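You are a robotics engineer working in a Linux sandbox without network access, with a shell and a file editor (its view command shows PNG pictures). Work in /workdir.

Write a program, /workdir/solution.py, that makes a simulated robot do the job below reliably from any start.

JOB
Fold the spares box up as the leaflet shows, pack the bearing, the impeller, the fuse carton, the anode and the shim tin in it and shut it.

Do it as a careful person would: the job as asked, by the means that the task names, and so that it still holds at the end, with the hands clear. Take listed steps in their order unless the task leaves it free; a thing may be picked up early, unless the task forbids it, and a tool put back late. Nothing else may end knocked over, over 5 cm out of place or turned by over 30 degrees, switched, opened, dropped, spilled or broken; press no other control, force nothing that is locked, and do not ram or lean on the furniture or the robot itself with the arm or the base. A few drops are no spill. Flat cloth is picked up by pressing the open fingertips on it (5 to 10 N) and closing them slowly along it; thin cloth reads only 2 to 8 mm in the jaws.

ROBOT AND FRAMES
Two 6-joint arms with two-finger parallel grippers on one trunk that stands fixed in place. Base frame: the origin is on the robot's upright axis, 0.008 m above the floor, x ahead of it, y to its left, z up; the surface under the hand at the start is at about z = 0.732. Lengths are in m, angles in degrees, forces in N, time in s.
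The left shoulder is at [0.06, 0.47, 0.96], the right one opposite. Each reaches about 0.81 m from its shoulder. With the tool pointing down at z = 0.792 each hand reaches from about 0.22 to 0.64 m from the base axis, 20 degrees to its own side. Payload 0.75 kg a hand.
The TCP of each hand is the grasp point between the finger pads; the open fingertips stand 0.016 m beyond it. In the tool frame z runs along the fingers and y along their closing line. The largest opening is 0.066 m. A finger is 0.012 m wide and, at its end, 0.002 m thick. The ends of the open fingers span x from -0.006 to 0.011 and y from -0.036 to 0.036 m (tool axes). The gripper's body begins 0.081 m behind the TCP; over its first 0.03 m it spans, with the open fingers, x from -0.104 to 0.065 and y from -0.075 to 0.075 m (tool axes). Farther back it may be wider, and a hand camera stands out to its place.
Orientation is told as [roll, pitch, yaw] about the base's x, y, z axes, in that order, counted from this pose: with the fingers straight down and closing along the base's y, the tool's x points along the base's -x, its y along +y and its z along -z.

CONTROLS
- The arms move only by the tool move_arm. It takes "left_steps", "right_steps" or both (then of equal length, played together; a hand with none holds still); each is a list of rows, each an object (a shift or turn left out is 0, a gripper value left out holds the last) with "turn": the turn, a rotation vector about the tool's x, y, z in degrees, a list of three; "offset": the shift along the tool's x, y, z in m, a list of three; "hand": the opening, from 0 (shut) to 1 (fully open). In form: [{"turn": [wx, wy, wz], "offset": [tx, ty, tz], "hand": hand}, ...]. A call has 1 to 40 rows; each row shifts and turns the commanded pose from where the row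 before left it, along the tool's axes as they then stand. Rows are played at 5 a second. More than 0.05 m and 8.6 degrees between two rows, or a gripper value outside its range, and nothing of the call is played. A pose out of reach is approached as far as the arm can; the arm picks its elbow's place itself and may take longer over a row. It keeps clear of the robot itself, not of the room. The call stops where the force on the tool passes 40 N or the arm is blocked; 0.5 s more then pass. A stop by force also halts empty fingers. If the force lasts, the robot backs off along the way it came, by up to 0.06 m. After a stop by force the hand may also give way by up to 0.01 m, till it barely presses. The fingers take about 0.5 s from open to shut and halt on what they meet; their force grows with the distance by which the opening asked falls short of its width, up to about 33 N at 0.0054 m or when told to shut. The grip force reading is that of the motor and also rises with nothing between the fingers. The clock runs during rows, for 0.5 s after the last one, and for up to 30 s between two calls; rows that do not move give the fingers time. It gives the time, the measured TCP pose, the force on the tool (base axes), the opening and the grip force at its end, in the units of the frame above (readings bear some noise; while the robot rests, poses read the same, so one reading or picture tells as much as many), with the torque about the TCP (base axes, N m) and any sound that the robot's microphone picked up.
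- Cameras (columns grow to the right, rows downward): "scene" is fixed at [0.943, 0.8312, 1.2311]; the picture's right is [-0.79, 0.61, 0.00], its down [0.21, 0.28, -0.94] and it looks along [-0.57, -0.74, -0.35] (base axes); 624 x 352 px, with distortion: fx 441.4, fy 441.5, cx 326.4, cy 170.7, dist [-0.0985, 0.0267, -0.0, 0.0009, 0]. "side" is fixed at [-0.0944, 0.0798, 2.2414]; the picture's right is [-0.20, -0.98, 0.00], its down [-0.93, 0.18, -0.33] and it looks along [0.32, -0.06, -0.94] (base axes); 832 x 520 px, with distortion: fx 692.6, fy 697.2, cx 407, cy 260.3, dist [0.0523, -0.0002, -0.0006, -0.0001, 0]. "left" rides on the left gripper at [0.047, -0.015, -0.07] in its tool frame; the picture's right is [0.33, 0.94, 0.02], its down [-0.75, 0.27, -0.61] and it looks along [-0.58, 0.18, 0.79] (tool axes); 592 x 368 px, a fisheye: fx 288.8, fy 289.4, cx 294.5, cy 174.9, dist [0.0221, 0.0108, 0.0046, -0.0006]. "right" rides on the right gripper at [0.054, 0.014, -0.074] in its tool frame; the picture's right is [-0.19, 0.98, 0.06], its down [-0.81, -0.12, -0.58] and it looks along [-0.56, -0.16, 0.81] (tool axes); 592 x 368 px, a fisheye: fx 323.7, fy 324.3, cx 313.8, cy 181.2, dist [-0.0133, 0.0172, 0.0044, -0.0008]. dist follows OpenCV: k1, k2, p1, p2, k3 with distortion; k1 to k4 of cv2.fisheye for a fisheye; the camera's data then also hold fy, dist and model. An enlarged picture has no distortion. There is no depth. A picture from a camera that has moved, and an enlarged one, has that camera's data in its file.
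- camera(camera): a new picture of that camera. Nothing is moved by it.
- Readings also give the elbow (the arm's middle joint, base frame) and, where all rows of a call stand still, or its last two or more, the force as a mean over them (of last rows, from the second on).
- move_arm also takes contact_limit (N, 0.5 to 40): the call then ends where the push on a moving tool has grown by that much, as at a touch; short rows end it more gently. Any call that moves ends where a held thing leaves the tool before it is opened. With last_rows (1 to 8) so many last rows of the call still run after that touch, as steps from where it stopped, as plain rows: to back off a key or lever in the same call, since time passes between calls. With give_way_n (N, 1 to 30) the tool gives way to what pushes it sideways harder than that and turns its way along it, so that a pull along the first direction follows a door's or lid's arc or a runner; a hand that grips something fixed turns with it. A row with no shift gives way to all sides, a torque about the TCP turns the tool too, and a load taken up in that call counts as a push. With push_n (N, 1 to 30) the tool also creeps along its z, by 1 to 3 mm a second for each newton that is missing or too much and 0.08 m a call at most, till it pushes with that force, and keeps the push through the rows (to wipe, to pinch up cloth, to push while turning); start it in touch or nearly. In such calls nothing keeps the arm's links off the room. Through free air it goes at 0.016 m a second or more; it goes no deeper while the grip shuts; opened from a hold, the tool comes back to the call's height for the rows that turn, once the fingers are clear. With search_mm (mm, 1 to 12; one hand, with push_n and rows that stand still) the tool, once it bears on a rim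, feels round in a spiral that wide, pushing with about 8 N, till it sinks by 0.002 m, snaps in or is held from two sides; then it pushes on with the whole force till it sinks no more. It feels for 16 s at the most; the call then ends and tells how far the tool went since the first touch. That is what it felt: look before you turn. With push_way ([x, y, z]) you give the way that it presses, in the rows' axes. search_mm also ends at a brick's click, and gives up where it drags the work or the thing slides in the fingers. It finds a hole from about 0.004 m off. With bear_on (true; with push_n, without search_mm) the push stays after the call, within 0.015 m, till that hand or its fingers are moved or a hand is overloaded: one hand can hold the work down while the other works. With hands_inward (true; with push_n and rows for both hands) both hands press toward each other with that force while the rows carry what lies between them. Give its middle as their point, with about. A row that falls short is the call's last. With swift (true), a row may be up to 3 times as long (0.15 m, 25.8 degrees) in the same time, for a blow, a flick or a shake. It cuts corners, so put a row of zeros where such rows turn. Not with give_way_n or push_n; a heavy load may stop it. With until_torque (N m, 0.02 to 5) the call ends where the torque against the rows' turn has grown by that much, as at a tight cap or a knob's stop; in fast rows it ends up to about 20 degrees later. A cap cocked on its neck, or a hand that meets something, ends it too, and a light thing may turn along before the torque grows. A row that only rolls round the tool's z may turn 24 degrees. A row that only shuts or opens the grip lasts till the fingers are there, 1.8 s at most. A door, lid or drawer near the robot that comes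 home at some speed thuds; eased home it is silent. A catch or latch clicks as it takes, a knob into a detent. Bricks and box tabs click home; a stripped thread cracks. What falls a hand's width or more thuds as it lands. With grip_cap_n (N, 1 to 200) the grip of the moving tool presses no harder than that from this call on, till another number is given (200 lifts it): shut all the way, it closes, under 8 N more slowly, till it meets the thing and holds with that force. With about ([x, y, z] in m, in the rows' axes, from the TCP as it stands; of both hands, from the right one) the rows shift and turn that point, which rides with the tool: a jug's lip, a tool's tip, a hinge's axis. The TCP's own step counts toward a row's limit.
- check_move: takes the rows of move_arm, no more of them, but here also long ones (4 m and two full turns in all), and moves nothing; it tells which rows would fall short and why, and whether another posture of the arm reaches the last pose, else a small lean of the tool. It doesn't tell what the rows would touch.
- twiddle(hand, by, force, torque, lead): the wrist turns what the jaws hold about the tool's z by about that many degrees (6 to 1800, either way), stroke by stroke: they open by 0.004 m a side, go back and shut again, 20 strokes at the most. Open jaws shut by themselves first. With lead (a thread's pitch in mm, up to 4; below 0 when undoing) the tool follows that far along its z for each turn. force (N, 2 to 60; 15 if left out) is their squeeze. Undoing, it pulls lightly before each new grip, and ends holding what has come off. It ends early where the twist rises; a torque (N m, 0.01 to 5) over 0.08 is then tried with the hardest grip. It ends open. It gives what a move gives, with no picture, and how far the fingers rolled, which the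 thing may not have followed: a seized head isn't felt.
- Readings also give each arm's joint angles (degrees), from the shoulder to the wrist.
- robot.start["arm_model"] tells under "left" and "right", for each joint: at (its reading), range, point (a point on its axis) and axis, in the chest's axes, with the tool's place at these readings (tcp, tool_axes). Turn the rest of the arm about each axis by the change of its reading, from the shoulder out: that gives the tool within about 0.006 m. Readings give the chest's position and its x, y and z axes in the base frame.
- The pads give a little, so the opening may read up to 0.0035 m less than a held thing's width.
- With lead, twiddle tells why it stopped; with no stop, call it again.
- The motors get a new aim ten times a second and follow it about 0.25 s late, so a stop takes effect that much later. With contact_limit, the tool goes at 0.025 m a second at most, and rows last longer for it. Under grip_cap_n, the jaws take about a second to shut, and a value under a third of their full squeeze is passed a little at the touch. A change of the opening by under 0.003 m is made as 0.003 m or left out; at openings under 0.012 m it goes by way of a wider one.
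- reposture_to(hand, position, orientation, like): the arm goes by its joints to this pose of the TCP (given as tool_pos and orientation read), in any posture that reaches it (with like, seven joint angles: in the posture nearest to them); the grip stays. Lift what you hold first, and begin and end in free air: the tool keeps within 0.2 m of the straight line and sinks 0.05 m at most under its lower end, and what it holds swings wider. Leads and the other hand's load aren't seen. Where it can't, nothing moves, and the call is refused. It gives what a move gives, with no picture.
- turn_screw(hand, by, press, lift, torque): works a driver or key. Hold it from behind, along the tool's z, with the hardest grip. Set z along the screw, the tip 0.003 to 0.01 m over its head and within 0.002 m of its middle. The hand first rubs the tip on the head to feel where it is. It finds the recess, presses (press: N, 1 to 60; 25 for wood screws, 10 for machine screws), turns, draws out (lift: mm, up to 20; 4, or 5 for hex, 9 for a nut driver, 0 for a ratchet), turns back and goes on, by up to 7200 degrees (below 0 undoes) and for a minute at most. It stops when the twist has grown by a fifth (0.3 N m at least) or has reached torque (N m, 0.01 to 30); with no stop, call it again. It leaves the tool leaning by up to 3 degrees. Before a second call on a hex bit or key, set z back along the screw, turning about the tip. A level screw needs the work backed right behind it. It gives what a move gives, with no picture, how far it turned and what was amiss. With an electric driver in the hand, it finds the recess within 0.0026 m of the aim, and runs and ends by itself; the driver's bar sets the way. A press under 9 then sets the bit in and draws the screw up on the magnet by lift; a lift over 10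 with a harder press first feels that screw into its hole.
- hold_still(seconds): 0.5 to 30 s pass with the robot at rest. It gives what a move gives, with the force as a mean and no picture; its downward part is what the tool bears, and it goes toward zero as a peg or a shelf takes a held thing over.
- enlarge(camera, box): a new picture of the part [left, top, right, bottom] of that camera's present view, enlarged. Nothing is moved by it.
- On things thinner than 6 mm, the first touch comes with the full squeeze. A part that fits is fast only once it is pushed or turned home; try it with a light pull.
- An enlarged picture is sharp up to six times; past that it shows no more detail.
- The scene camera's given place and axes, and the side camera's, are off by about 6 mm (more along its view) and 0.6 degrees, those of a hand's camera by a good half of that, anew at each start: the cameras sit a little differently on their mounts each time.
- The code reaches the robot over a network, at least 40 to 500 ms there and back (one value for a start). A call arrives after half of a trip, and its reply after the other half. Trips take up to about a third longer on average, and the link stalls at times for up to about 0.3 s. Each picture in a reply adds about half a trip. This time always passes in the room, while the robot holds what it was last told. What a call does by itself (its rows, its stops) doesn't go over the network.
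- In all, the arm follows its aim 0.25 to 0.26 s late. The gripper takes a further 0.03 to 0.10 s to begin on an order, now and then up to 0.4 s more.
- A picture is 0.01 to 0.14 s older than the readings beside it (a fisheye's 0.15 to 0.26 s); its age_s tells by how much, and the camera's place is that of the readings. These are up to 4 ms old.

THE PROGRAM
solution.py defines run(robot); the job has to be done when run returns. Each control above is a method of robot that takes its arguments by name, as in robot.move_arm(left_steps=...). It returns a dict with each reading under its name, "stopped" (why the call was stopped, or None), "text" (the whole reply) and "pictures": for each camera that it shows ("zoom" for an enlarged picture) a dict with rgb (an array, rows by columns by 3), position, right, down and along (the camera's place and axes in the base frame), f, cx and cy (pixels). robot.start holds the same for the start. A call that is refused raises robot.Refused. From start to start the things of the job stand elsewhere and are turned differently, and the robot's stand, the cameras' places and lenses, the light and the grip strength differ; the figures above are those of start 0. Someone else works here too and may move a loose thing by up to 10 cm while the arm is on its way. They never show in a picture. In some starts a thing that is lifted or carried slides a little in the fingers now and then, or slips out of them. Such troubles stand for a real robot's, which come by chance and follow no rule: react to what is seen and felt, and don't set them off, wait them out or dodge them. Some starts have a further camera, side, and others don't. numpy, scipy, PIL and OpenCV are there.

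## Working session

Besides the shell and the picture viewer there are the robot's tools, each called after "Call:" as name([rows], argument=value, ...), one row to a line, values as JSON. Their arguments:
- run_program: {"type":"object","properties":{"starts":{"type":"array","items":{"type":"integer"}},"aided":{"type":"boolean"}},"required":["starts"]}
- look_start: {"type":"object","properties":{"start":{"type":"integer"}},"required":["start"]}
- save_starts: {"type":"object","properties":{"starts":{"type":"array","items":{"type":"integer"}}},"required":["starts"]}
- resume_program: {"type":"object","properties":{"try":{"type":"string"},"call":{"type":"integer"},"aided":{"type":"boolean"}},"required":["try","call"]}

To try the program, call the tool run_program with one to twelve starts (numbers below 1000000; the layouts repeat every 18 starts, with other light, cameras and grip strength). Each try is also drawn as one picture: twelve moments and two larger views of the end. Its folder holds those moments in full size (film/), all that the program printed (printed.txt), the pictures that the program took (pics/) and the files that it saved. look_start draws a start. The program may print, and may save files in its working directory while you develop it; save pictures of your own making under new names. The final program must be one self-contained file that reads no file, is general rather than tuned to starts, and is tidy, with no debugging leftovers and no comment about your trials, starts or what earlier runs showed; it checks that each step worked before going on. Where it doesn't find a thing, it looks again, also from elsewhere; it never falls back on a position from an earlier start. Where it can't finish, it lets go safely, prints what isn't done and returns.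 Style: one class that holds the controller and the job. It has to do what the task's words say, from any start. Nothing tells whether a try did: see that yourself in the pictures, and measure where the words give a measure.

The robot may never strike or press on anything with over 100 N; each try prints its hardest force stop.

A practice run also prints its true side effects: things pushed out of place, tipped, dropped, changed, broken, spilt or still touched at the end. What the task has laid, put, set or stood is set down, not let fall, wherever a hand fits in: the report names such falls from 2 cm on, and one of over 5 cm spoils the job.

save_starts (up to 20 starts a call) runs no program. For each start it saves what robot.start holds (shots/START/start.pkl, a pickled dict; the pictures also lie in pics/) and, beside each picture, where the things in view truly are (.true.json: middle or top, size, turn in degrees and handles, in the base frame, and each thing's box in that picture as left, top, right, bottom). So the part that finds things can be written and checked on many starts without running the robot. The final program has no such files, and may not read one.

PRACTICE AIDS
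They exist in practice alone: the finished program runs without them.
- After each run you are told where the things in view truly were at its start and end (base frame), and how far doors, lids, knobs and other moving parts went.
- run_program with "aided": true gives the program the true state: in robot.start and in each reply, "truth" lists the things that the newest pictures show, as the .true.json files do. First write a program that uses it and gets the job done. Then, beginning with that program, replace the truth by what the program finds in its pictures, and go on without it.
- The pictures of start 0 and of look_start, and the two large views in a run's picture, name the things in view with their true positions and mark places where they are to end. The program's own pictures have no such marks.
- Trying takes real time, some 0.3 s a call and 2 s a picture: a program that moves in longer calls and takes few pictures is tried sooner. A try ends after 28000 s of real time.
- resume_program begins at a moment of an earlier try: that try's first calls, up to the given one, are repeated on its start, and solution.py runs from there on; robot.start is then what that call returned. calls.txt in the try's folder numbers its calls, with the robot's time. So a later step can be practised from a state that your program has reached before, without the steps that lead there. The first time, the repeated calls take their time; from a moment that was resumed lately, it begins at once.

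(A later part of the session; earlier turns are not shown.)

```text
A try to pack the anode failed: the anode is not to be seen
A try to pack the anode failed: the anode is not to be seen
A try to pack the anode failed: the anode is not to be seen
A try to pack the anode failed: the anode is not to be seen
Not done: pack the anode; pack the shim tin; shut the lid

start 396: the program ran to its end; ended at 1731 s after 625 calls; force stops 0; side effects: none; picture: runs/133_start396/film.png
truly, at the start (base frame, m): spares box middle [0.324, -0.24, 0.748], turned 0.0 degrees; bearing middle [0.648, 0.09, 0.757], turned 98.0 degrees; spares box inside top [0.324, -0.239, 0.75], turned 0.0 degrees; impeller middle [0.565, -0.542, 0.757], turned -150.0 degrees; fuse carton middle [0.34, -0.56, 0.757], turned -85.0 degrees; anode middle [0.478, -0.434, 0.756], turned 122.0 degrees; shim tin middle [0.453, 0.301, 0.757], turned -106.0 degrees; spares box lid middle [0.322, -0.033, 0.748], turned to 0.0 degrees (shut 90.0, open 0.0); spares box left lid wing middle [0.212, -0.031, 0.748], turned to 0.0 degrees (shut 90.0, open 0.0); spares box back wall middle [0.323, -0.134, 0.748], turned to -0.0 degrees (shut 90.0, open 0.0); spares box left back ear middle [0.202, -0.136, 0.748], turned to 0.0 degrees (shut 90.0, open 0.0); spares box lid flap middle [0.322, 0.063, 0.748], turned to 0.0 degrees (shut 90.0, open 0.0); spares box inner wall middle [0.325, -0.402, 0.748], turned to -0.0 degrees (shut 90.0, open 0.0); spares box wall top middle [0.325, -0.375, 0.748], turned to -0.0 degrees (shut 90.0, open 0.0); spares box front wall middle [0.325, -0.347, 0.748], turned to -0.0 degrees (shut 90.0, open 0.0); spares box right lid wing middle [0.433,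 -0.029, 0.748], turned to 0.0 degrees (shut 90.0, open 0.0)
truly, at the end (base frame, m): spares box middle [0.399, -0.039, 0.748], turned 1.0 degrees; bearing middle [0.398, -0.04, 0.76], turned 4.0 degrees; spares box inside top [0.399, -0.037, 0.75], turned 1.0 degrees; impeller middle [0.348, -0.072, 0.76], turned -173.0 degrees; fuse carton middle [0.348, -0.004, 0.76], turned 151.0 degrees; anode middle [0.448, -0.075, 0.759], turned 92.0 degrees; shim tin middle [0.448, -0.007, 0.76], turned 75.0 degrees; spares box wall top middle [0.401, -0.118, 0.797], turned to 90.0 degrees (shut 90.0, open 0.0); spares box left front ear middle [0.333, -0.119, 0.773], turned to 89.6 degrees (shut 90.0, open 0.0); spares box front wall middle [0.401, -0.121, 0.773], turned to 89.4 degrees (shut 90.0, open 0.0); spares box inner wall middle [0.4, -0.114, 0.773], turned to 89.2 degrees (shut 90.0, open 0.0); spares box lid flap middle [0.4, -0.109, 0.776], turned to 86.9 degrees (shut 90.0, open 0.0); leaflet middle [0.607, -0.191, 0.879], turned -96.0 degrees; spares box right front ear middle [0.468, -0.116, 0.773], turned to 89.6 degrees (shut 90.0, open 0.0); spares box left side middle [0.302, -0.041, 0.773], turned to 89.3 degrees (shut 90.0, open 0.0); spares box left lid wing middle [0.308, -0.037, 0.778], turned to 92.6 degrees (shut 90.0, open 0.0)
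truly, parts that move: spares box lid turns from 90 (shut) to 0 (open) degrees: 0 at the start, -1.9 to 92.8 on the way, 92.8 at the end; spares box left lid wing turns from 90 (shut) to 0 (open) degrees: 0 at the start, 0 to 172 on the way, 92.6 at the end; spares box back wall turns from 90 (shut) to 0 (open) degrees: -0 at the start, -0.5 to 90.9 on the way, 87.5 at the end; spares box left back ear turns from 90 (shut) to 0 (open) degrees: 0 at the start, -23.9 to 172 on the way, 89.4 at the end; spares box lid flap turns from 90 (shut) to 0 (open) degrees: 0 at the start, -29.6 to 113.8 on the way, 86.9 at the end; spares box inner wall turns from 90 (shut) to 0 (open) degrees: -0 at the start, -0.4 to 111.7 on the way, 89.2 at the end; spares box wall top turns from 90 (shut) to 0 (open) degrees: -0 at the start, -0 to 97.6 on the way, 90 at the end; spares box front wall turns from 90 (shut) to 0 (open) degrees: -0 at the start, -0.1 to 91.4 on the way, 89.4 at the end
A try to roll the front wall over and lock its tabs failed: the inner wall has not come along
The box is packed and shut.

start 397: the program ran to its end; ended at 1725 s after 601 calls; force stops 0; side effects: none; picture: runs/133_start397/film.png
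truly, at the start (base frame, m): spares box middle [0.324, -0.109, 0.737], turned 26.0 degrees; bearing middle [0.451, -0.32, 0.746], turned -23.0 degrees; spares box inside top [0.323, -0.107, 0.739], turned 26.0 degrees; impeller middle [0.601, -0.328, 0.746], turned 121.0 degrees; fuse carton middle [0.415, 0.225, 0.746], turned -125.0 degrees; anode middle [0.569, 0.244, 0.745], turned 123.0 degrees; shim tin middle [0.487, -0.412, 0.746], turned -52.0 degrees; spares box inner wall middle [0.394, -0.254, 0.737], turned to -0.0 degrees (shut 90.0, open 0.0); spares box wall top middle [0.382, -0.23, 0.737], turned to -0.0 degrees (shut 90.0, open 0.0); spares box front wall middle [0.37, -0.205, 0.737], turned to -0.0 degrees (shut 90.0, open 0.0); spares box left front ear middle [0.262, -0.258, 0.737], turned to -0.0 degrees (shut 90.0, open 0.0); spares box right front ear middle [0.48, -0.153, 0.737], turned to -0.0 degrees (shut 90.0, open 0.0); spares box back wall middle [0.278, -0.013, 0.737], turned to -0.0 degrees (shut 90.0, open 0.0); spares box lid middle [0.234, 0.078, 0.737], turned to -0.0 degrees (shut 90.0, open 0.0); spares box right back ear middle [0.387, 0.039, 0.737], turned to 0.0 degrees (shut 90.0, open 0.0); spares box right lid wing middle [0.333, 0.129, 0.737], turned to 0.0 degrees (shut 90.0, open 0.0)
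truly, at the end (base frame, m): spares box middle [0.354, -0.106, 0.737], turned -3.0 degrees; bearing middle [0.302, -0.135, 0.749], turned 45.0 degrees; spares box inside top [0.354, -0.104, 0.739], turned -3.0 degrees; impeller middle [0.354, -0.103, 0.749], turned -153.0 degrees; fuse carton middle [0.306, -0.068, 0.749], turned -108.0 degrees; anode middle [0.405, -0.073, 0.748], turned 103.0 degrees; shim tin middle [0.401, -0.141, 0.749], turned -62.0 degrees; spares box wall top middle [0.35, -0.185, 0.786], turned to 89.6 degrees (shut 90.0, open 0.0); spares box front wall middle [0.35, -0.188, 0.762], turned to 89.4 degrees (shut 90.0, open 0.0); spares box left front ear middle [0.282, -0.181, 0.762], turned to 89.6 degrees (shut 90.0, open 0.0); spares box inner wall middle [0.35, -0.181, 0.762], turned to 89.5 degrees (shut 90.0, open 0.0); spares box lid flap middle [0.35, -0.176, 0.765], turned to 86.7 degrees (shut 90.0, open 0.0); spares box right front ear middle [0.417, -0.188, 0.762], turned to 89.6 degrees (shut 90.0, open 0.0); spares box lid middle [0.354, -0.099, 0.786], turned to 92.9 degrees (shut 90.0, open 0.0); spares box left lid wing middle [0.263, -0.097, 0.767], turned to 92.5 degrees (shut 90.0, open 0.0); spares box left side middle [0.257, -0.101, 0.762], turned to 89.3 degrees (shut 90.0, open 0.0)
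truly, parts that move: spares box inner wall turns from 90 (shut) to 0 (open) degrees: -0 at the start, -1.1 to 112 on the way, 89.5 at the end; spares box wall top turns from 90 (shut) to 0 (open) degrees: -0 at the start, -0 to 97.9 on the way, 89.6 at the end; spares box front wall turns from 90 (shut) to 0 (open) degrees: -0 at the start, -0.1 to 91.4 on the way, 89.4 at the end; spares box left front ear turns from 90 (shut) to 0 (open) degrees: -0 at the start, -30.9 to 172 on the way, 89.6 at the end; spares box right front ear turns from 90 (shut) to 0 (open) degrees: -0 at the start, -8 to 172 on the way, 89.6 at the end; spares box back wall turns from 90 (shut) to 0 (open) degrees: -0 at the start, -0.1 to 90.8 on the way, 87.5 at the end; spares box lid turns from 90 (shut) to 0 (open) degrees: -0 at the start, -1.4 to 92.9 on the way, 92.9 at the end; spares box right back ear turns from 90 (shut) to 0 (open) degrees: 0 at the start, -8 to 172 on the way, 89.5 at the end
The box is packed and shut.

start 90012: the program ran to its end; ended at 1878 s after 655 calls; force stops 0; side effects: none; picture: runs/133_start90012/film.png
truly, at the start (base frame, m): spares box middle [0.375, -0.067, 0.749], turned 35.0 degrees; bearing middle [0.269, 0.279, 0.758], turned 174.0 degrees; spares box inside top [0.374, -0.065, 0.751], turned 35.0 degrees; impeller middle [0.692, -0.23, 0.758], turned -138.0 degrees; fuse carton middle [0.577, -0.217, 0.758], turned 177.0 degrees; anode middle [0.439, 0.371, 0.757], turned -158.0 degrees; shim tin middle [0.531, -0.34, 0.758], turned -15.0 degrees; spares box right lid wing middle [0.344, 0.169, 0.749], turned to 0.0 degrees (shut 90.0, open 0.0); spares box right back ear middle [0.413, 0.089, 0.749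], turned to 0.0 degrees (shut 90.0, open 0.0); spares box lid middle [0.255, 0.103, 0.749], turned to 0.0 degrees (shut 90.0, open 0.0); spares box back wall middle [0.314, 0.02, 0.749], turned to -0.0 degrees (shut 90.0, open 0.0); spares box lid flap middle [0.2, 0.182, 0.749], turned to 0.0 degrees (shut 90.0, open 0.0); spares box left side middle [0.276, -0.136, 0.749], turned to 0.0 degrees (shut 90.0, open 0.0); spares box left front ear middle [0.338, -0.224, 0.749], turned to -0.0 degrees (shut 90.0, open 0.0); spares box right side middle [0.474, 0.003, 0.749], turned to 0.0 degrees (shut 90.0, open 0.0); spares box left lid wing middle [0.163, 0.042, 0.749], turned to 0.0 degrees (shut 90.0, open 0.0)
truly, at the end (base frame, m): spares box middle [0.406, -0.1, 0.749], turned 4.0 degrees; bearing middle [0.355, -0.066, 0.761], turned -70.0 degrees; spares box inside top [0.406, -0.099, 0.751], turned 4.0 degrees; impeller middle [0.362, -0.133, 0.761], turned 98.0 degrees; fuse carton middle [0.452, -0.123, 0.761], turned 34.0 degrees; anode middle [0.452, -0.059, 0.76], turned 93.0 degrees; shim tin middle [0.398, -0.098, 0.761], turned -175.0 degrees; spares box left front ear middle [0.344, -0.183, 0.774], turned to 89.6 degrees (shut 90.0, open 0.0); spares box wall top middle [0.412, -0.179, 0.798], turned to 89.2 degrees (shut 90.0, open 0.0); spares box front wall middle [0.412, -0.182, 0.774], turned to 89.4 degrees (shut 90.0, open 0.0); spares box inner wall middle [0.411, -0.175, 0.774], turned to 90.0 degrees (shut 90.0, open 0.0); spares box lid flap middle [0.411, -0.17, 0.774], turned to 85.9 degrees (shut 90.0, open 0.0); spares box right front ear middle [0.479, -0.174, 0.774], turned to 89.6 degrees (shut 90.0, open 0.0); spares box left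 side middle [0.31, -0.107, 0.774], turned to 89.4 degrees (shut 90.0, open 0.0); spares box left lid wing middle [0.315, -0.102, 0.777], turned to 93.1 degrees (shut 90.0, open 0.0); spares box lid middle [0.406, -0.093, 0.796], turned to 93.8 degrees (shut 90.0, open 0.0)
truly, parts that move: spares box right lid wing turns from 90 (shut) to 0 (open) degrees: 0 at the start, 0 to 172 on the way, 91.9 at the end; spares box right back ear turns from 90 (shut) to 0 (open) degrees: 0 at the start, -10.3 to 172 on the way, 89.6 at the end; spares box lid turns from 90 (shut) to 0 (open) degrees: 0 at the start, -2 to 93.8 on the way, 93.8 at the end; spares box back wall turns from 90 (shut) to 0 (open) degrees: -0 at the start, -0.1 to 90.9 on the way, 87.5 at the end; spares box lid flap turns from 90 (shut) to 0 (open) degrees: 0 at the start, -30.9 to 108.1 on the way, 85.9 at the end; spares box left side turns from 90 (shut) to 0 (open) degrees: 0 at the start, 0 to 146.1 on the way, 89.4 at the end; spares box left front ear turns from 90 (shut) to 0 (open) degrees: -0 at the start, -26.8 to 172 on the way, 89.6 at the end; spares box right side turns from 90 (shut) to 0 (open) degrees: 0 at the start, 0 to 139.6 on the way, 89.9 at the end
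The box is packed and shut.

start 90013: the program ran to its end; ended at 1883 s after 642 calls; force stops 0; side effects: none; picture: runs/133_start90013/film.png
truly, at the start (base frame, m): spares box middle [0.388, -0.189, 0.733], turned -4.0 degrees; bearing middle [0.538, -0.44, 0.741], turned -27.0 degrees; spares box inside top [0.388, -0.188, 0.734], turned -4.0 degrees; impeller middle [0.658, 0.22, 0.742], turned -86.0 degrees; fuse carton middle [0.41, -0.539, 0.741], turned -35.0 degrees; anode middle [0.701, -0.474, 0.741], turned -44.0 degrees; shim tin middle [0.553, 0.212, 0.741], turned 143.0 degrees; spares box left lid wing middle [0.291, 0.028, 0.733], turned to 0.0 degrees (shut 90.0, open 0.0); spares box left back ear middle [0.274, -0.076, 0.733], turned to 0.0 degrees (shut 90.0, open 0.0); spares box lid middle [0.401, 0.017, 0.733], turned to 0.0 degrees (shut 90.0, open 0.0); spares box back wall middle [0.394, -0.083, 0.733], turned to -0.0 degrees (shut 90.0, open 0.0); spares box lid flap middle [0.407, 0.114, 0.733], turned to 0.0 degrees (shut 90.0, open 0.0); spares box left side middle [0.267, -0.182, 0.733], turned to 0.0 degrees (shut 90.0, open 0.0); spares box right lid wing middle [0.512, 0.013, 0.733], turned to 0.0 degrees (shut 90.0, open 0.0); spares box right back ear middle [0.515, -0.092, 0.733], turned to 0.0 degrees (shut 90.0, open 0.0); spares box inner wall middle [0.377, -0.351, 0.733], turned to -0.0 degrees (shut 90.0, open 0.0)
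truly, at the end (base frame, m): spares box middle [0.379, -0.088, 0.733], turned 4.0 degrees; bearing middle [0.33, -0.13, 0.744], turned 0.0 degrees; spares box inside top [0.379, -0.086, 0.734], turned 4.0 degrees; impeller middle [0.328, -0.063, 0.745], turned 154.0 degrees; fuse carton middle [0.425, -0.112, 0.744], turned -117.0 degrees; anode middle [0.378, -0.087, 0.744], turned -26.0 degrees; shim tin middle [0.428, -0.055, 0.744], turned -165.0 degrees; spares box wall top middle [0.385, -0.166, 0.782], turned to 89.5 degrees (shut 90.0, open 0.0); spares box left front ear middle [0.318, -0.171, 0.757], turned to 89.6 degrees (shut 90.0, open 0.0); spares box front wall middle [0.385, -0.17, 0.757], turned to 89.4 degrees (shut 90.0, open 0.0); spares box lid flap middle [0.384, -0.158, 0.762], turned to 87.2 degrees (shut 90.0, open 0.0); spares box inner wall middle [0.385, -0.162, 0.758], turned to 89.6 degrees (shut 90.0, open 0.0); spares box right front ear middle [0.452, -0.161, 0.757], turned to 89.6 degrees (shut 90.0, open 0.0); spares box left lid wing middle [0.288, -0.091, 0.763], turned to 93.1 degrees (shut 90.0, open 0.0); spares box left side middle [0.283, -0.095, 0.757], turned to 90.3 degrees (shut 90.0, open 0.0); spares box lid middle [0.379, -0.081, 0.782], turned to 92.4 degrees (shut 90.0, open 0.0)
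truly, parts that move: spares box left lid wing turns from 90 (shut) to 0 (open) degrees: 0 at the start, 0 to 172 on the way, 93.1 at the end; spares box left back ear turns from 90 (shut) to 0 (open) degrees: 0 at the start, -43.6 to 172 on the way, 89.4 at the end; spares box lid turns from 90 (shut) to 0 (open) degrees: 0 at the start, -2.2 to 92.4 on the way, 92.4 at the end; spares box back wall turns from 90 (shut) to 0 (open) degrees: -0 at the start, -0.4 to 90.8 on the way, 87.4 at the end; spares box lid flap turns from 90 (shut) to 0 (open) degrees: 0 at the start, -30.1 to 107.5 on the way, 87.2 at the end; spares box left side turns from 90 (shut) to 0 (open) degrees: 0 at the start, 0 to 150.9 on the way, 90.3 at the end; spares box right lid wing turns from 90 (shut) to 0 (open) degrees: 0 at the start, 0 to 172 on the way, 92.3 at the end; spares box right back ear turns from 90 (shut) to 0 (open) degrees: 0 at the start, -10.5 to 172 on the way, 89.4 at the end
A try to pack the fuse carton failed: the fuse carton is not in the jaws
The box is packed and shut.

start 90015: the program ran to its end; ended at 1915 s after 624 calls; force stops 0; side effects: none; picture: runs/133_start90015/film.png
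truly, at the start (base frame, m): spares box middle [0.429, -0.098, 0.736], turned 5.0 degrees; bearing middle [0.593, 0.248, 0.745], turned -52.0 degrees; spares box inside top [0.429, -0.096, 0.738], turned 5.0 degrees; impeller middle [0.462, -0.418, 0.745], turned -2.0 degrees; fuse carton middle [0.596, -0.444, 0.745], turned 59.0 degrees; anode middle [0.416, 0.316, 0.744], turned -91.0 degrees; shim tin middle [0.77, -0.365, 0.745], turned 4.0 degrees; spares box left back ear middle [0.299, -0.003, 0.736], turned to 0.0 degrees (shut 90.0, open 0.0); spares box left lid wing middle [0.3, 0.102, 0.736], turned to 0.0 degrees (shut 90.0, open 0.0); spares box back wall middle [0.42, 0.008, 0.736], turned to -0.0 degrees (shut 90.0, open 0.0); spares box lid middle [0.411, 0.109, 0.736], turned to 0.0 degrees (shut 90.0, open 0.0); spares box inner wall middle [0.443, -0.259, 0.736], turned to -0.0 degrees (shut 90.0, open 0.0); spares box wall top middle [0.441, -0.232, 0.736], turned to -0.0 degrees (shut 90.0, open 0.0); spares box front wall middle [0.439, -0.204, 0.736], turned to -0.0 degrees (shut 90.0, open 0.0); spares box left front ear middle [0.318, -0.216, 0.736], turned to -0.0 degrees (shut 90.0, open 0.0); spares box left side middle [0.308, -0.109, 0.736], turned to 0.0 degrees (shut 90.0, open 0.0)
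truly, at the end (base frame, m): spares box middle [0.393, -0.089, 0.736], turned 3.0 degrees; bearing middle [0.347, -0.058, 0.748], turned -116.0 degrees; spares box inside top [0.393, -0.088, 0.738], turned 3.0 degrees; impeller middle [0.341, -0.125, 0.748], turned 18.0 degrees; fuse carton middle [0.443, -0.114, 0.748], turned -73.0 degrees; anode middle [0.44, -0.055, 0.747], turned 107.0 degrees; shim tin middle [0.385, -0.094, 0.748], turned 78.0 degrees; spares box wall top middle [0.396, -0.168, 0.786], turned to 88.9 degrees (shut 90.0, open 0.0); spares box left front ear middle [0.329, -0.171, 0.761], turned to 89.6 degrees (shut 90.0, open 0.0); spares box front wall middle [0.397, -0.171, 0.761], turned to 89.4 degrees (shut 90.0, open 0.0); spares box inner wall middle [0.396, -0.164, 0.761], turned to 90.3 degrees (shut 90.0, open 0.0); spares box lid flap middle [0.396, -0.159, 0.765], turned to 87.0 degrees (shut 90.0, open 0.0); spares box right front ear middle [0.463, -0.165, 0.76], turned to 89.6 degrees (shut 90.0, open 0.0); spares box left lid wing middle [0.302, -0.09, 0.766], turned to 94.9 degrees (shut 90.0, open 0.0); spares box left side middle [0.296, -0.094, 0.761], turned to 89.2 degrees (shut 90.0, open 0.0); spares box lid middle [0.392, -0.082, 0.785], turned to 92.6 degrees (shut 90.0, open 0.0)
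truly, parts that move: spares box left back ear turns from 90 (shut) to 0 (open) degrees: 0 at the start, -47.6 to 172 on the way, 89.5 at the end; spares box left lid wing turns from 90 (shut) to 0 (open) degrees: 0 at the start, 0 to 172 on the way, 94.9 at the end; spares box back wall turns from 90 (shut) to 0 (open) degrees: -0 at the start, -0 to 90.9 on the way, 87.5 at the end; spares box lid turns from 90 (shut) to 0 (open) degrees: 0 at the start, -4.5 to 92.6 on the way, 92.6 at the end; spares box inner wall turns from 90 (shut) to 0 (open) degrees: -0 at the start, -0.1 to 110.4 on the way, 90.3 at the end; spares box wall top turns from 90 (shut) to 0 (open) degrees: -0 at the start, -0 to 97.2 on the way, 88.9 at the end; spares box front wall turns from 90 (shut) to 0 (open) degrees: -0 at the start, -0.1 to 91.4 on the way, 89.4 at the end; spares box left front ear turns from 90 (shut) to 0 (open) degrees: -0 at the start, -47.7 to 172 on the way, 89.6 at the end
The box is packed and shut.

start 90016: the program ran to its end; ended at 2029 s after 742 calls; force stops 0; side effects: none; picture: runs/133_start90016/film.png
truly, at the start (base frame, m): spares box middle [0.354, -0.115, 0.746], turned 5.0 degrees; bearing middle [0.54, 0.195, 0.754], turned -22.0 degrees; spares box inside top [0.354, -0.114, 0.747], turned 5.0 degrees; impeller middle [0.467, 0.23, 0.755], turned -46.0 degrees; fuse carton middle [0.5, -0.383, 0.754], turned 74.0 degrees; anode middle [0.281, -0.393, 0.754], turned 18.0 degrees; shim tin middle [0.639, -0.432, 0.754], turned 173.0 degrees; spares box lid middle [0.336, 0.091, 0.746], turned to 0.0 degrees (shut 90.0, open 0.0); spares box back wall middle [0.345, -0.009, 0.746], turned to -0.0 degrees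 (shut 90.0, open 0.0); spares box right lid wing middle [0.446, 0.104, 0.746], turned to 0.0 degrees (shut 90.0, open 0.0); spares box lid flap middle [0.327, 0.187, 0.746], turned to 0.0 degrees (shut 90.0, open 0.0); spares box left lid wing middle [0.225, 0.084, 0.746], turned to 0.0 degrees (shut 90.0, open 0.0); spares box right back ear middle [0.465, 0.001, 0.746], turned to 0.0 degrees (shut 90.0, open 0.0); spares box left back ear middle [0.224, -0.021, 0.746], turned to 0.0 degrees (shut 90.0, open 0.0); spares box wall top middle [0.366, -0.249, 0.746], turned to -0.0 degrees (shut 90.0, open 0.0); spares box inner wall middle [0.369, -0.276, 0.746], turned to -0.0 degrees (shut 90.0, open 0.0)
truly, at the end (base frame, m): spares box middle [0.346, -0.12, 0.746], turned 2.0 degrees; bearing middle [0.302, -0.09, 0.757], turned -39.0 degrees; spares box inside top [0.346, -0.119, 0.747], turned 2.0 degrees; impeller middle [0.396, -0.093, 0.758], turned 150.0 degrees; fuse carton middle [0.297, -0.149, 0.757], turned 77.0 degrees; anode middle [0.35, -0.127, 0.757], turned -88.0 degrees; shim tin middle [0.399, -0.156, 0.757], turned 176.0 degrees; spares box wall top middle [0.348, -0.199, 0.795], turned to 89.0 degrees (shut 90.0, open 0.0); spares box left front ear middle [0.281, -0.201, 0.771], turned to 89.6 degrees (shut 90.0, open 0.0); spares box front wall middle [0.349, -0.202, 0.77], turned to 89.4 degrees (shut 90.0, open 0.0); spares box inner wall middle [0.348, -0.195, 0.771], turned to 90.2 degrees (shut 90.0, open 0.0); spares box lid flap middle [0.348, -0.19, 0.773], turned to 86.8 degrees (shut 90.0, open 0.0); spares box right front ear middle [0.416, -0.197, 0.771], turned to 89.6 degrees (shut 90.0, open 0.0); spares box lid middle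 [0.346, -0.113, 0.794], turned to 92.9 degrees (shut 90.0, open 0.0); spares box left lid wing middle [0.256, -0.119, 0.775], turned to 95.2 degrees (shut 90.0, open 0.0); spares box left side middle [0.249, -0.123, 0.77], turned to 89.3 degrees (shut 90.0, open 0.0)
truly, parts that move: spares box lid turns from 90 (shut) to 0 (open) degrees: 0 at the start, -1.9 to 92.9 on the way, 92.9 at the end; spares box back wall turns from 90 (shut) to 0 (open) degrees: -0 at the start, -0.2 to 90.9 on the way, 87.5 at the end; spares box right lid wing turns from 90 (shut) to 0 (open) degrees: 0 at the start, 0 to 172 on the way, 96.6 at the end; spares box lid flap turns from 90 (shut) to 0 (open) degrees: 0 at the start, -41.3 to 111.2 on the way, 86.8 at the end; spares box left lid wing turns from 90 (shut) to 0 (open) degrees: 0 at the start, 0 to 172 on the way, 95.2 at the end; spares box right back ear turns from 90 (shut) to 0 (open) degrees: 0 at the start, -6.5 to 172 on the way, 89.5 at the end; spares box left back ear turns from 90 (shut) to 0 (open) degrees: 0 at the start, -29.4 to 172 on the way, 89.5 at the end; spares box wall top turns from 90 (shut) to 0 (open) degrees: -0 at the start, -0 to 97.4 on the way, 89 at the end
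The box is packed and shut.
```

```bash
cd /workdir; ls runs/133_start395/pics/*.png | xargs -n1 basename | sed 's/.png//; s/_left/l/; s/_right/r/' | awk -F'[lr]' '$1>480' | sort -n | head -90 | tr '\n' ' '; cat dev/pc; sed -n 1,175p src/d_look.py | awk '/def spot|def seek|def detect|def view/{f=1} f' | head -150
```

```text
492l 494l 496l 506l 508l 510l 520r 524r 526r 538l 540l 542l 551l 553l 556l 565l 568l 570l 580r 582r 584r 587r 589r 601r 603r 605r 607r 609r 619r 621r 623r 626l 628l 640l 643l 645l 648r 650r 660r 662r 664r 667r 670l 673r 676l 679r 681r 684l 686l 688l 691r 694l 696l 700r 702r 705l 707l 710l 713l 716r 718r 720r 722r 725l 728r 730r 733r 735r 738l 742r 744r 746r 748r 750r 752r 755r 763r 765r 767r 770r 772r 774r 776r 779l 781l 784r 786r 789l 792r 795l #!/usr/bin/env python3
"""pc RUNDIR call... : montage of the pictures taken at these calls"""
import cv2,numpy as np,glob,sys,os
d=glob.glob('/workdir/runs/'+sys.argv[1])[0]
calls=[int(l.split()[0]) for l in open(d+'/calls.txt') if l.split()[-1] in('camera','enlarge')]
fs=sorted((f for f in glob.glob(d+'/pics/*.png') if not os.path.basename(f).startswith('000')),key=lambda f:int(os.path.basename(f).split('_')[0]))
print(len(calls),len(fs))
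m=dict(zip(calls,fs)); ims=[cv2.resize(cv2.imread(m[int(c)]),(592,368)) for c in sys.argv[2:]]; print([os.path.basename(m[int(c)]) for c in sys.argv[2:]])
ims+=[ims[0]*0]*(len(ims)%2)
cv2.imwrite('/tmp/m.png',np.vstack([np.hstack(ims[k:k+2]) for k in range(0,len(ims),2)]))
    def view(self, hand, points, direction, distance):
        """A picture of points of the box frame, from as near that direction as the arm easily gets."""
        count, direction = 2000, unit(np.array(direction, float))
        back = unit(direction + self.random.normal(0, np.linspace(.1, .45, count), (3, count)).T)
        target = np.mean(points, 0)
        stretch = .9 + self.random.exponential(.25, count)
        cameras = (at(*(target + distance * stretch[:, None] * back).T)
                   @ rz(atan2(back[:, 1], back[:, 0])) @ ry(180 + np.degrees(np.arccos(back[:, 2])))
                   @ rz(self.random.uniform(-180, 180, count)) @ rx(self.random.uniform(-16, -4, count)))
        poses = cameras @ inv(self.lenses[hand]["seat"])
        q = self.postures(hand, self.box @ poses)
        margin = np.minimum(self.room(hand, q, alone=False, off_box=True), poses[:, 2, 3] - 25)
        others, sizes = balls(OTHER[hand], self.aim[OTHER[hand]], JAWS)
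        sightline = apply(self.box, np.linspace(target, cameras[:, :3, 3], 9, axis=1))
        hidden = np.minimum((norm(sightline[:, :, None] - others) - sizes).min(2), beyond(sightline, *PLATE)).min(1) < 15
        shown = sample(self.lenses[hand], self.lenses[hand]["clear"], apply(inv(cameras), points)).mean(1)
        costs = (np.maximum(25 - margin, 0) ** 2 / 2 + 60 * norm(back - direction) + 80 * np.maximum(stretch - 1.15, 0)
                 + 40 * hidden - 90 * shown + .08 * norm(q - self.aim[hand]))
        if margin[costs.argmin()] > 0:
            self.travel(hand, poses[costs.argmin()])
        return self.label(self.snap(hand))

    def fit_box(self, pictures, names, gates):
        """Fit the box's place and these fold angles to pictures; gives the share of the outline that then matches."""
        box, angles, cameras = self.box, self.angles, [self.camera(picture) for picture in pictures]

        def model(x):
            place, changes, errors = np.split(x, [5, 5 + len(names)])
            self.box = box @ at(*place[:2]) @ rz(place[2])
            self.angles = {**angles, **{name: angles[name] + change for name, change in zip(names, changes)}}
            for picture, camera, error in zip(pictures, cameras, errors.reshape(-1, 3)):
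                picture["view"] = inv(at(*error) @ camera) @ self.box @ at(z=place[3]) @ rx(place[4])
            return [picture["view"] for picture in pictures], self.angles

        spread = np.r_[8, 8, 3, .4, .1, [2 if name == "wall top" else 4 for name in names], [.2] * 3 * len(pictures)]
        model(fit_outline(pictures, model, spread, gates)[0])
        misses = np.concatenate([p["f"] * outside(p["edges"][0][:, 0], prisms(p["view"], self.angles)) for p in pictures])
        return np.sum(np.abs(misses) < 4) / (len(misses) + 20)

    def scan_angle(self, pictures, name):
        """The angle of a panel at which it explains the most edge points and covers the least of the bare top."""
        carried = [name]
        for other, (parent, _, _) in PANELS.items():
            carried += [other] * (parent in carried)
        moving = np.isin(STRETCH_PANEL, [list(PANELS).index(each) for each in carried])
        candidates = np.r_[self.angles[name], np.arange(-30 * name.endswith(" ear"), 94 if name in SHUT else 135, 3)]
        scores = np.r_[25., np.zeros(len(candidates) - 1)]
        printed = self.lid_angle() > 120  # the lid's lettering looks like edges
        for picture in pictures:
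            edges, bare = np.vstack(picture["edges"][:1 if printed else 2]), shrink(picture["top"], 9)
            fixed = np.vstack([stretches(picture["view"], self.angles, ~moving), apply(picture["view"], TAB_SLOTS)])
            edges = edges[~along(edges, fixed, picture["f"])]
            for index, angle in enumerate(candidates):
                ends = stretches(picture["view"], {**self.angles, name: angle}, moving)
                scores[index] += along(edges, ends, picture["f"]).sum() - sample(picture, bare, ends[:, 0]).sum() / 2
        return candidates[scores.argmax()]

    def estimate(self, pictures, expected):
        """The box's state that best explains pictures, sought from the expected one, the last one and, at need, others."""
        box, before, fits = self.box, self.angles, []
        for trial in range(40):
            x, y, angle = (trial > 1) * self.random.normal(0, [45, 45, 10])
            self.box, self.angles = box @ at(x, y) @ rz(angle), before if trial % 2 else {**before, **expected}
            self.fit_box(pictures, expected, (40, 14, 5))
            for name in expected:
                self.angles[name] = self.scan_angle(pictures, name)
            fits.append((self.fit_box(pictures, expected, (10, 4, 2)) - .03 * min(trial, 2), self.box, self.angles))
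            if fits[-1][0] > .88 - .01 * trial:
                break
        _, self.box, self.angles = max(fits, key=lambda fit: fit[0])
        return self.fit_box(pictures, expected, (2,))

    def look(self, hand, expected=None):
        """Find the box anew, with the angles of the panels that may have changed; gives the pictures."""
        if expected is None:
            expected = {name: self.angles[name] for name in self.loose}
        box, before, pictures = self.box, self.angles, []
        points = stretches(np.eye(4), {**before, **expected})[:, 0]
        points = np.vstack([points[::40], *[points[STRETCH_PANEL == list(PANELS).index(name)][::2]
                                            for name in list(expected)[:1]]])
        self.outcomes = [{}, expected]
        for distance, directions in ((240, ((.45, 0), (-.6, .25), (-.1, .9))), (330, ((0, .1), (-.4, .6)))):
            pictures += [self.view(hand, points, (x, ENDS[hand] * y, 1), distance) for x, y in directions]
            if self.estimate(pictures, expected) > .6:
                self.outcomes = [{}]
                return pictures
            self.box, self.angles = box, before
        raise RuntimeError("the box's outline does not match")

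    def on_top(self, points, margin=0):
        """Whether points lie over the open part of the top, in front of the leaflet or beside it."""
        x, y, _ = np.moveaxis(apply(inv(self.leaflet), points), -1, 0)
        depth = np.where(np.abs(y) < LEAFLET_SIZE[0] / 2 + 12 + margin, -12, 260)
        (front, right), (_, left) = self.table
        return np.min([x - front, depth - x, y - right, left - y], 0) > margin

    def spare_distance(self, points, name):
        """How far points are, seen from above, from all spares but that one."""
        places = {**self.spares, **{other: self.box @ place for other, place in self.packed.items()}}
        distances = [norm(points[..., :2] - place[:2, 3]) - 25 for other, place in places.items() if other != name]
        return np.min([np.full(points.shape[:-1], 999), *distances], 0)

    def unexplained(self, picture, points, name):
        """Whether a picture looks down on these points with no standing panel, furniture or other spare there."""
        camera = self.camera(picture)
        sights = unit(points - camera[:3, 3])
        behind = points + sights * ((points[..., 2:] - self.box[2, 3] - 15) / np.maximum(-sights[..., 2:], .1))
        past = outside(sights.reshape(-1, 3) @ camera[:3, :3], prisms(inv(camera) @ self.box, self.angles)[1:]) > .015
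        free = np.min([self.spare_distance(behind, name), self.scene_distance(points), beyond(points, *PLATE)], 0) > 8
        return past.reshape(free.shape) & free & self.on_top(behind, 10) & (sights[..., 2] < -.72)

    def detect(self, picture, name, shape, expected):
        """The best match for a spare in a picture: its likeness and its place."""
        dull = shape.face[0][-1] in (STEEL, RUBBER)  # so that it stands out from the card, too
        covered = ~(picture["top"] | dull & picture["card"])
        logs = np.log(cv2.GaussianBlur(picture["rgb"].astype("f4"), (0, 0), .6) + 15)
        tints = np.dstack([logs[..., 1], logs[..., 0] - logs[..., 1], logs[..., 2] - logs[..., 1], covered])
        camera = self.camera(picture)
        shaded = (camera @ inv(picture["seat"]) - self.box)[2, 3] < 55  # by the hand itself, so brightness tells little
        place, foot = at(*(camera[:2, 3] + 150 * camera[:2, 2]), self.box[2, 3] - 1.5), np.zeros(3)
        for cell, half, angles in ((2.5, 320, range(0, 180, 15)), (1.2, 50, range(-28, 29, 4)), (.7, 44, (-2, 0, 2))):
            offsets = np.arange(-half, half + .1, cell)
            points = apply(place, np.stack(np.broadcast_arrays(offsets, offsets[:, None], shape.height), -1))
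            pixels = project(picture, apply(inv(camera), points)).astype("f4")
            image = cv2.remap(tints, pixels, None, cv2.INTER_LINEAR, borderMode=cv2.BORDER_REPLICATE)
            possible = self.from_above(picture, shrink(picture["clear"], 15), points) * self.on_top(points)
            ground = CARDBOARD if expected is not None and in_box(inv(self.box) @ expected) else BENCH
            weights = np.array([.35 if shaded else 1, 2.5, 1.5, 0])
            if shape.height > LYING:  # a plain side is told by its outline, and easily taken for something else
                weights[[0, 3]] = .35, 2 * (dull or ground is BENCH)
                possible = possible * (self.unexplained(picture, points, name) | is_near(points, expected))
            scores = np.array([likeness(image, weights, shape, ground, angle, cell, foot) for angle in angles]) * possible
            index, row, column = np.unravel_index(scores.argmax(), scores.shape)
            expected = place = place @ at(offsets[column], offsets[row]) @ rz(angles[index])
            eye = (inv(place) @ camera)[:3, 3]
            foot = eye * shape.height / eye[2]
            if scores.max() < .25:
                break
        return scores.max(), place

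    def spot(self, pictures, name, expected=None):
        """Note where a spare is and how it lies, if a picture shows it; where it is expected, a weaker likeness will do."""
        finds = []
        for picture, shape in product(pictures, SPARES[name] if name in self.upset else SPARES[name][:1]):
            score, place = self.detect(picture, name, shape, expected)
            near = is_near(place[:3, 3], expected)
            if score + .24 * near > .62:
                unchanged = shape == self.shapes.get(name)
                finds.append((score + (.24 + .2 * unchanged) * near - .12 * (shape.height > LYING), place, shape))
        if finds:
```

View /workdir/runs/133_start395/film.png

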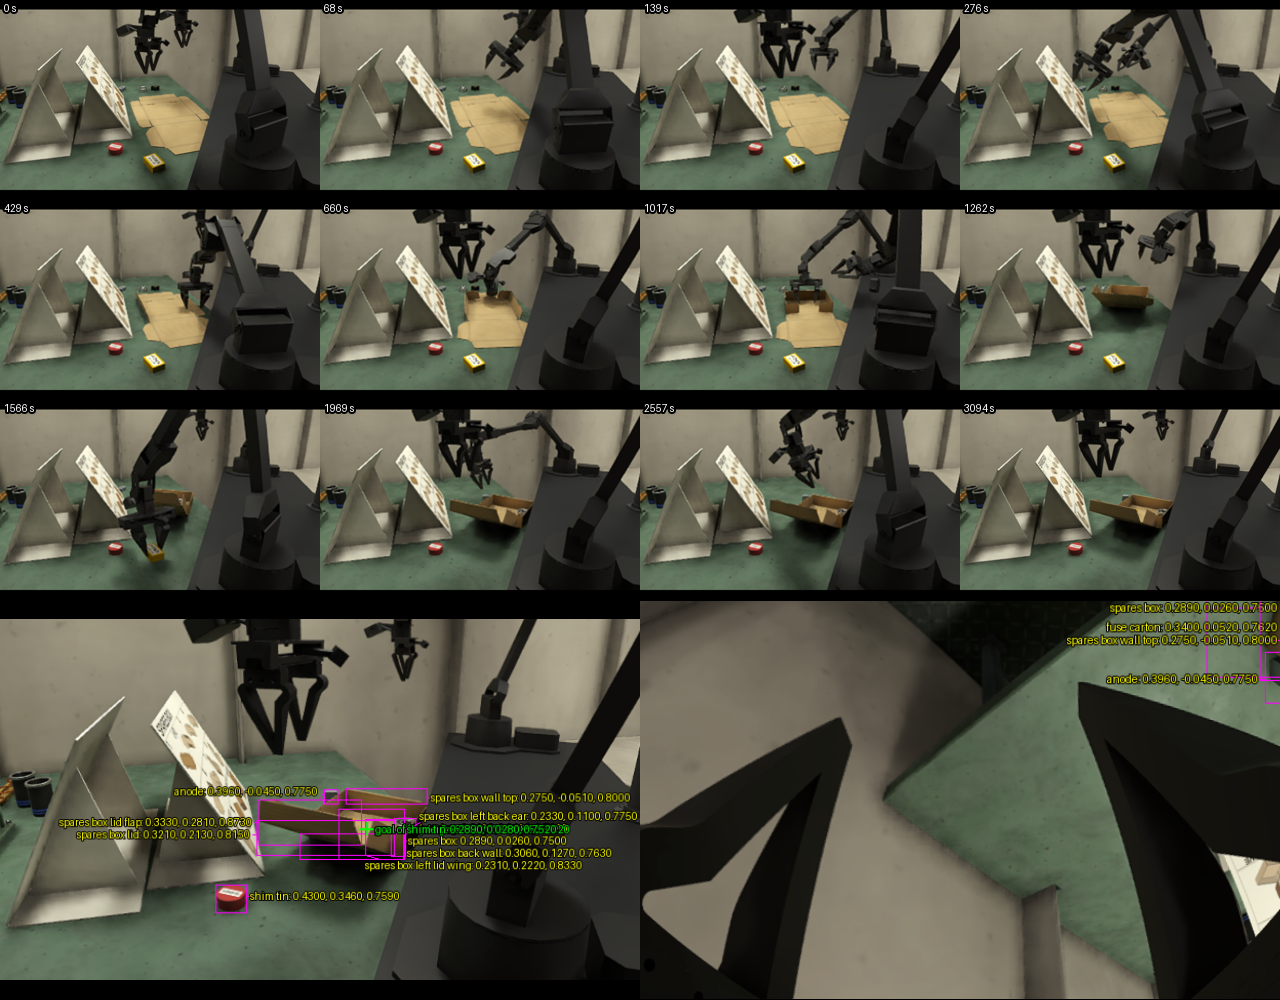

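```bash
cd /workdir && sed -n 636,662p runs/133_start395/calls.txt | tr '\n' ';'; python3 - <<'E'
from PIL import Image
d='/workdir/runs/133_start395/pics/'
fs=['607_right','645_left','648_right','650_right','660_right','664_right']
out=Image.new('RGB',(592*2,368*3))
for i,f in enumerate(fs): out.paste(Image.open(d+f+'.png').resize((592,368)),(i%2*592,i//2*368))
out.save('/tmp/m.png')
E
sed -n '/def spot/,$p' src/d_look.py | tail -28; sed -n 236,303p src/a_strokes.py
```

```text
636 1756.2 s move_arm;637 1756.3 s camera;638 1759.3 s move_arm;639 1764.6 s move_arm;640 1764.7 s camera;641 1768.8 s move_arm;642 1768.9 s camera;643 1775.3 s move_arm;644 1779.6 s move_arm;645 1779.7 s camera;646 1785.0 s move_arm;647 1785.1 s camera;648 1787.0 s reposture_to;649 1793.1 s move_arm;650 1793.2 s camera;651 1802.0 s move_arm;652 1803.4 s move_arm;653 1803.5 s camera;654 1811.4 s move_arm;655 1816.6 s move_arm;656 1816.7 s camera;657 1822.2 s move_arm;658 1822.3 s camera;659 1824.8 s move_arm;660 1824.9 s camera;661 1828.0 s move_arm;662 1828.1 s camera;                unchanged = shape == self.shapes.get(name)
                finds.append((score + (.24 + .2 * unchanged) * near - .12 * (shape.height > LYING), place, shape))
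        if finds:
            _, self.spares[name], self.shapes[name] = max(finds, key=lambda find: find[0])
        return bool(finds)

    def seek(self, names, near, pictures=()):
        """Look the top over, beginning near a place, till these spares are found."""
        unseen = apply(self.leaflet, list(product(range(-330, 200, 45), range(-540, 560, 45), [20])))
        unseen, names = unseen[self.on_top(unseen, 15)], list(names)
        while True:
            names = [name for name in names if not (pictures and self.spot(pictures, name))]
            for picture in pictures:
                eye = self.camera(picture)[:3, 3]
                rings = unseen[:, None] + apply(rz(np.arange(0, 360, 45)), [(35, 0, 0)])[:, 0]
                whole = self.from_above(picture, picture["clear"], rings).min(1) > .5
                unseen = unseen[~whole | (norm((unseen - eye)[:, :2]) > .7 * (eye - unseen)[:, 2])]
            if not names or not len(unseen):
                return not names
            first = unseen[norm(unseen - near[:3, 3]).argmin()]
            hand = LEFT if first[1] > 0 else RIGHT
            homeward = (SHOULDER[hand] - first) * (1, 1, 0)
            direction = unit(homeward) * np.clip(norm(homeward) / 350 - 1.2, 0, .9) + (0, 0, 1)
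            self.park(OTHER[hand])
            patch = apply(inv(self.box), unseen[norm(unseen - first) < 125])
            pictures = [self.view(hand, patch, direction @ self.box[:3, :3], 270)]
            unseen = unseen[norm(unseen - first) > 50]

Shape = namedtuple("Shape", "length width height period face")


def discs(*layers):
    return [(radius, radius, radius, 0, tint) for radius, tint in layers]


def block(length, width, height, tint):
    return Shape(length, width, height, 180, [(length / 2, width / 2, 1, 0, tint)])


# Tints as logarithms: brightness, red against green, blue against green.
STEEL, RUBBER, YELLOW, RED, HOLE = (.35, .13, .12), (-.75, .14, .1), (.25, .25, -.55), (-.3, .78, .08), (-1.4, .15, -.1)
BENCH, CARDBOARD = (-.1, .06, -.04), (-.05, .3, -.14)
# The upright shape comes first. The impeller is taken by the tips of two vanes, since a finger jams between vanes.
SPARES = {"bearing": [Shape(47, 47, 20, 20, discs((23.5, STEEL), (19.5, RUBBER), (13.5, STEEL), (10, RUBBER))),
                      block(44, 20, 44, STEEL)],
          "impeller": [Shape(52, 52, 20, 60, [(26, 2.3, 2, direction, RUBBER) for direction in (30, 90, 150)]
                             + discs((15, RUBBER), (9, YELLOW), (5.5, HOLE))), block(46, 20, 42, RUBBER)],
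          "fuse carton": [Shape(56, 38, 20, 180, [(28, 19, 1, 0, YELLOW), (23, 13.5, 1, 0, STEEL)]),
                          block(56, 38, 20, YELLOW), block(56, 20, 38, YELLOW), block(38, 20, 56, YELLOW)],
          "anode": [Shape(52, 30, 20, 180, [(26, 15, 5, 0, STEEL)] + discs((4, HOLE))),
                    block(50, 20, 30, STEEL), block(30, 20, 50, STEEL)],
          "shim tin": [Shape(44, 44, 20, 20, discs((22, RED)) + [(17.5, 7.5, 1, 0, STEEL)]),
                       Shape(44, 44, 20, 20, discs((22, RED))), block(41, 20, 41, RED)]}
LYING, HEADROOM = 20, 40  # the height of a spare that lies flat, and the tallest that one may stand in the box
SQUEEZE = {"bearing": 25, "impeller": 10, "fuse carton": 5, "anode": 25, "shim tin": 14}
SLOTS = at([50, -50, 50, -50, 0], [35, 35, -32, -32, 1], 1.5)
PITCHES = np.array([0, 12, -12, 24, -24, 35, -35, 45, -45, 53, -53])
COMPASS = rz(np.arange(0, 360, 15))


def in_box(places):
    return (np.abs(places[..., :2, 3]) < (85, 70)).all(-1)


def is_near(points, place):
    return place is not None and norm(points[..., :2] - place[:2, 3]) < 20


def extents(shape, places):
    """How far a spare at these places reaches in each direction of the compass."""
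    ways, half = COMPASS[:, :3, 0], np.array([shape.length, shape.width, 0]) / 2
    return places[..., :3, 3] @ ways.T + (np.abs(ways @ places[..., :3, :3]) @ half if shape.period == 180 else half[0])


def likeness(image, weights, shape, ground, angle, cell, foot):
    """How well a spare, turned by that angle, matches a map at each of its cells; 1 at best.

    A cell holds a tint, and whether the ground is covered there. The spare's darker sides show between its top face
    and where its foot appears.
    """
    offsets = cell * np.arange(-(42 // cell), 42 // cell + 1)
    points = np.stack(np.broadcast_arrays(offsets, offsets[:, None], 0), -1)
    face, mask = np.tile((*ground, 0), (*points.shape[:2], 1)), np.zeros(points.shape[:2])
    for depth, (length, width, radius, direction, tint) in product(np.linspace(1, 0, 6), shape.face):
        half = np.array([length, width]) - radius
        distance = beyond(apply(rz(-angle - direction), points - depth * foot)[..., :2], -half, half) - radius
        face += np.clip(.5 - distance / 3, 0, 1)[..., None] * ((*tint, 1) - face - (.7 * (depth > 0), 0, 0, 0))
        mask = np.maximum(mask, np.clip(3 - distance / 2, 0, 1))
    mask /= mask.sum()
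    face = (face - np.tensordot(mask, face, 2)) * weights
    image = cv2.GaussianBlur((image * weights).astype("f4"), (0, 0), 1 / cell)
    common = sum(cv2.filter2D(image[..., i], -1, mask * face[..., i]) for i in range(4))
    variance = cv2.filter2D((image ** 2).sum(2), -1, mask) - (cv2.filter2D(image, -1, mask) ** 2).sum(2)
    return 2 * common / (variance + np.sum(mask * (face ** 2).sum(2)))
```

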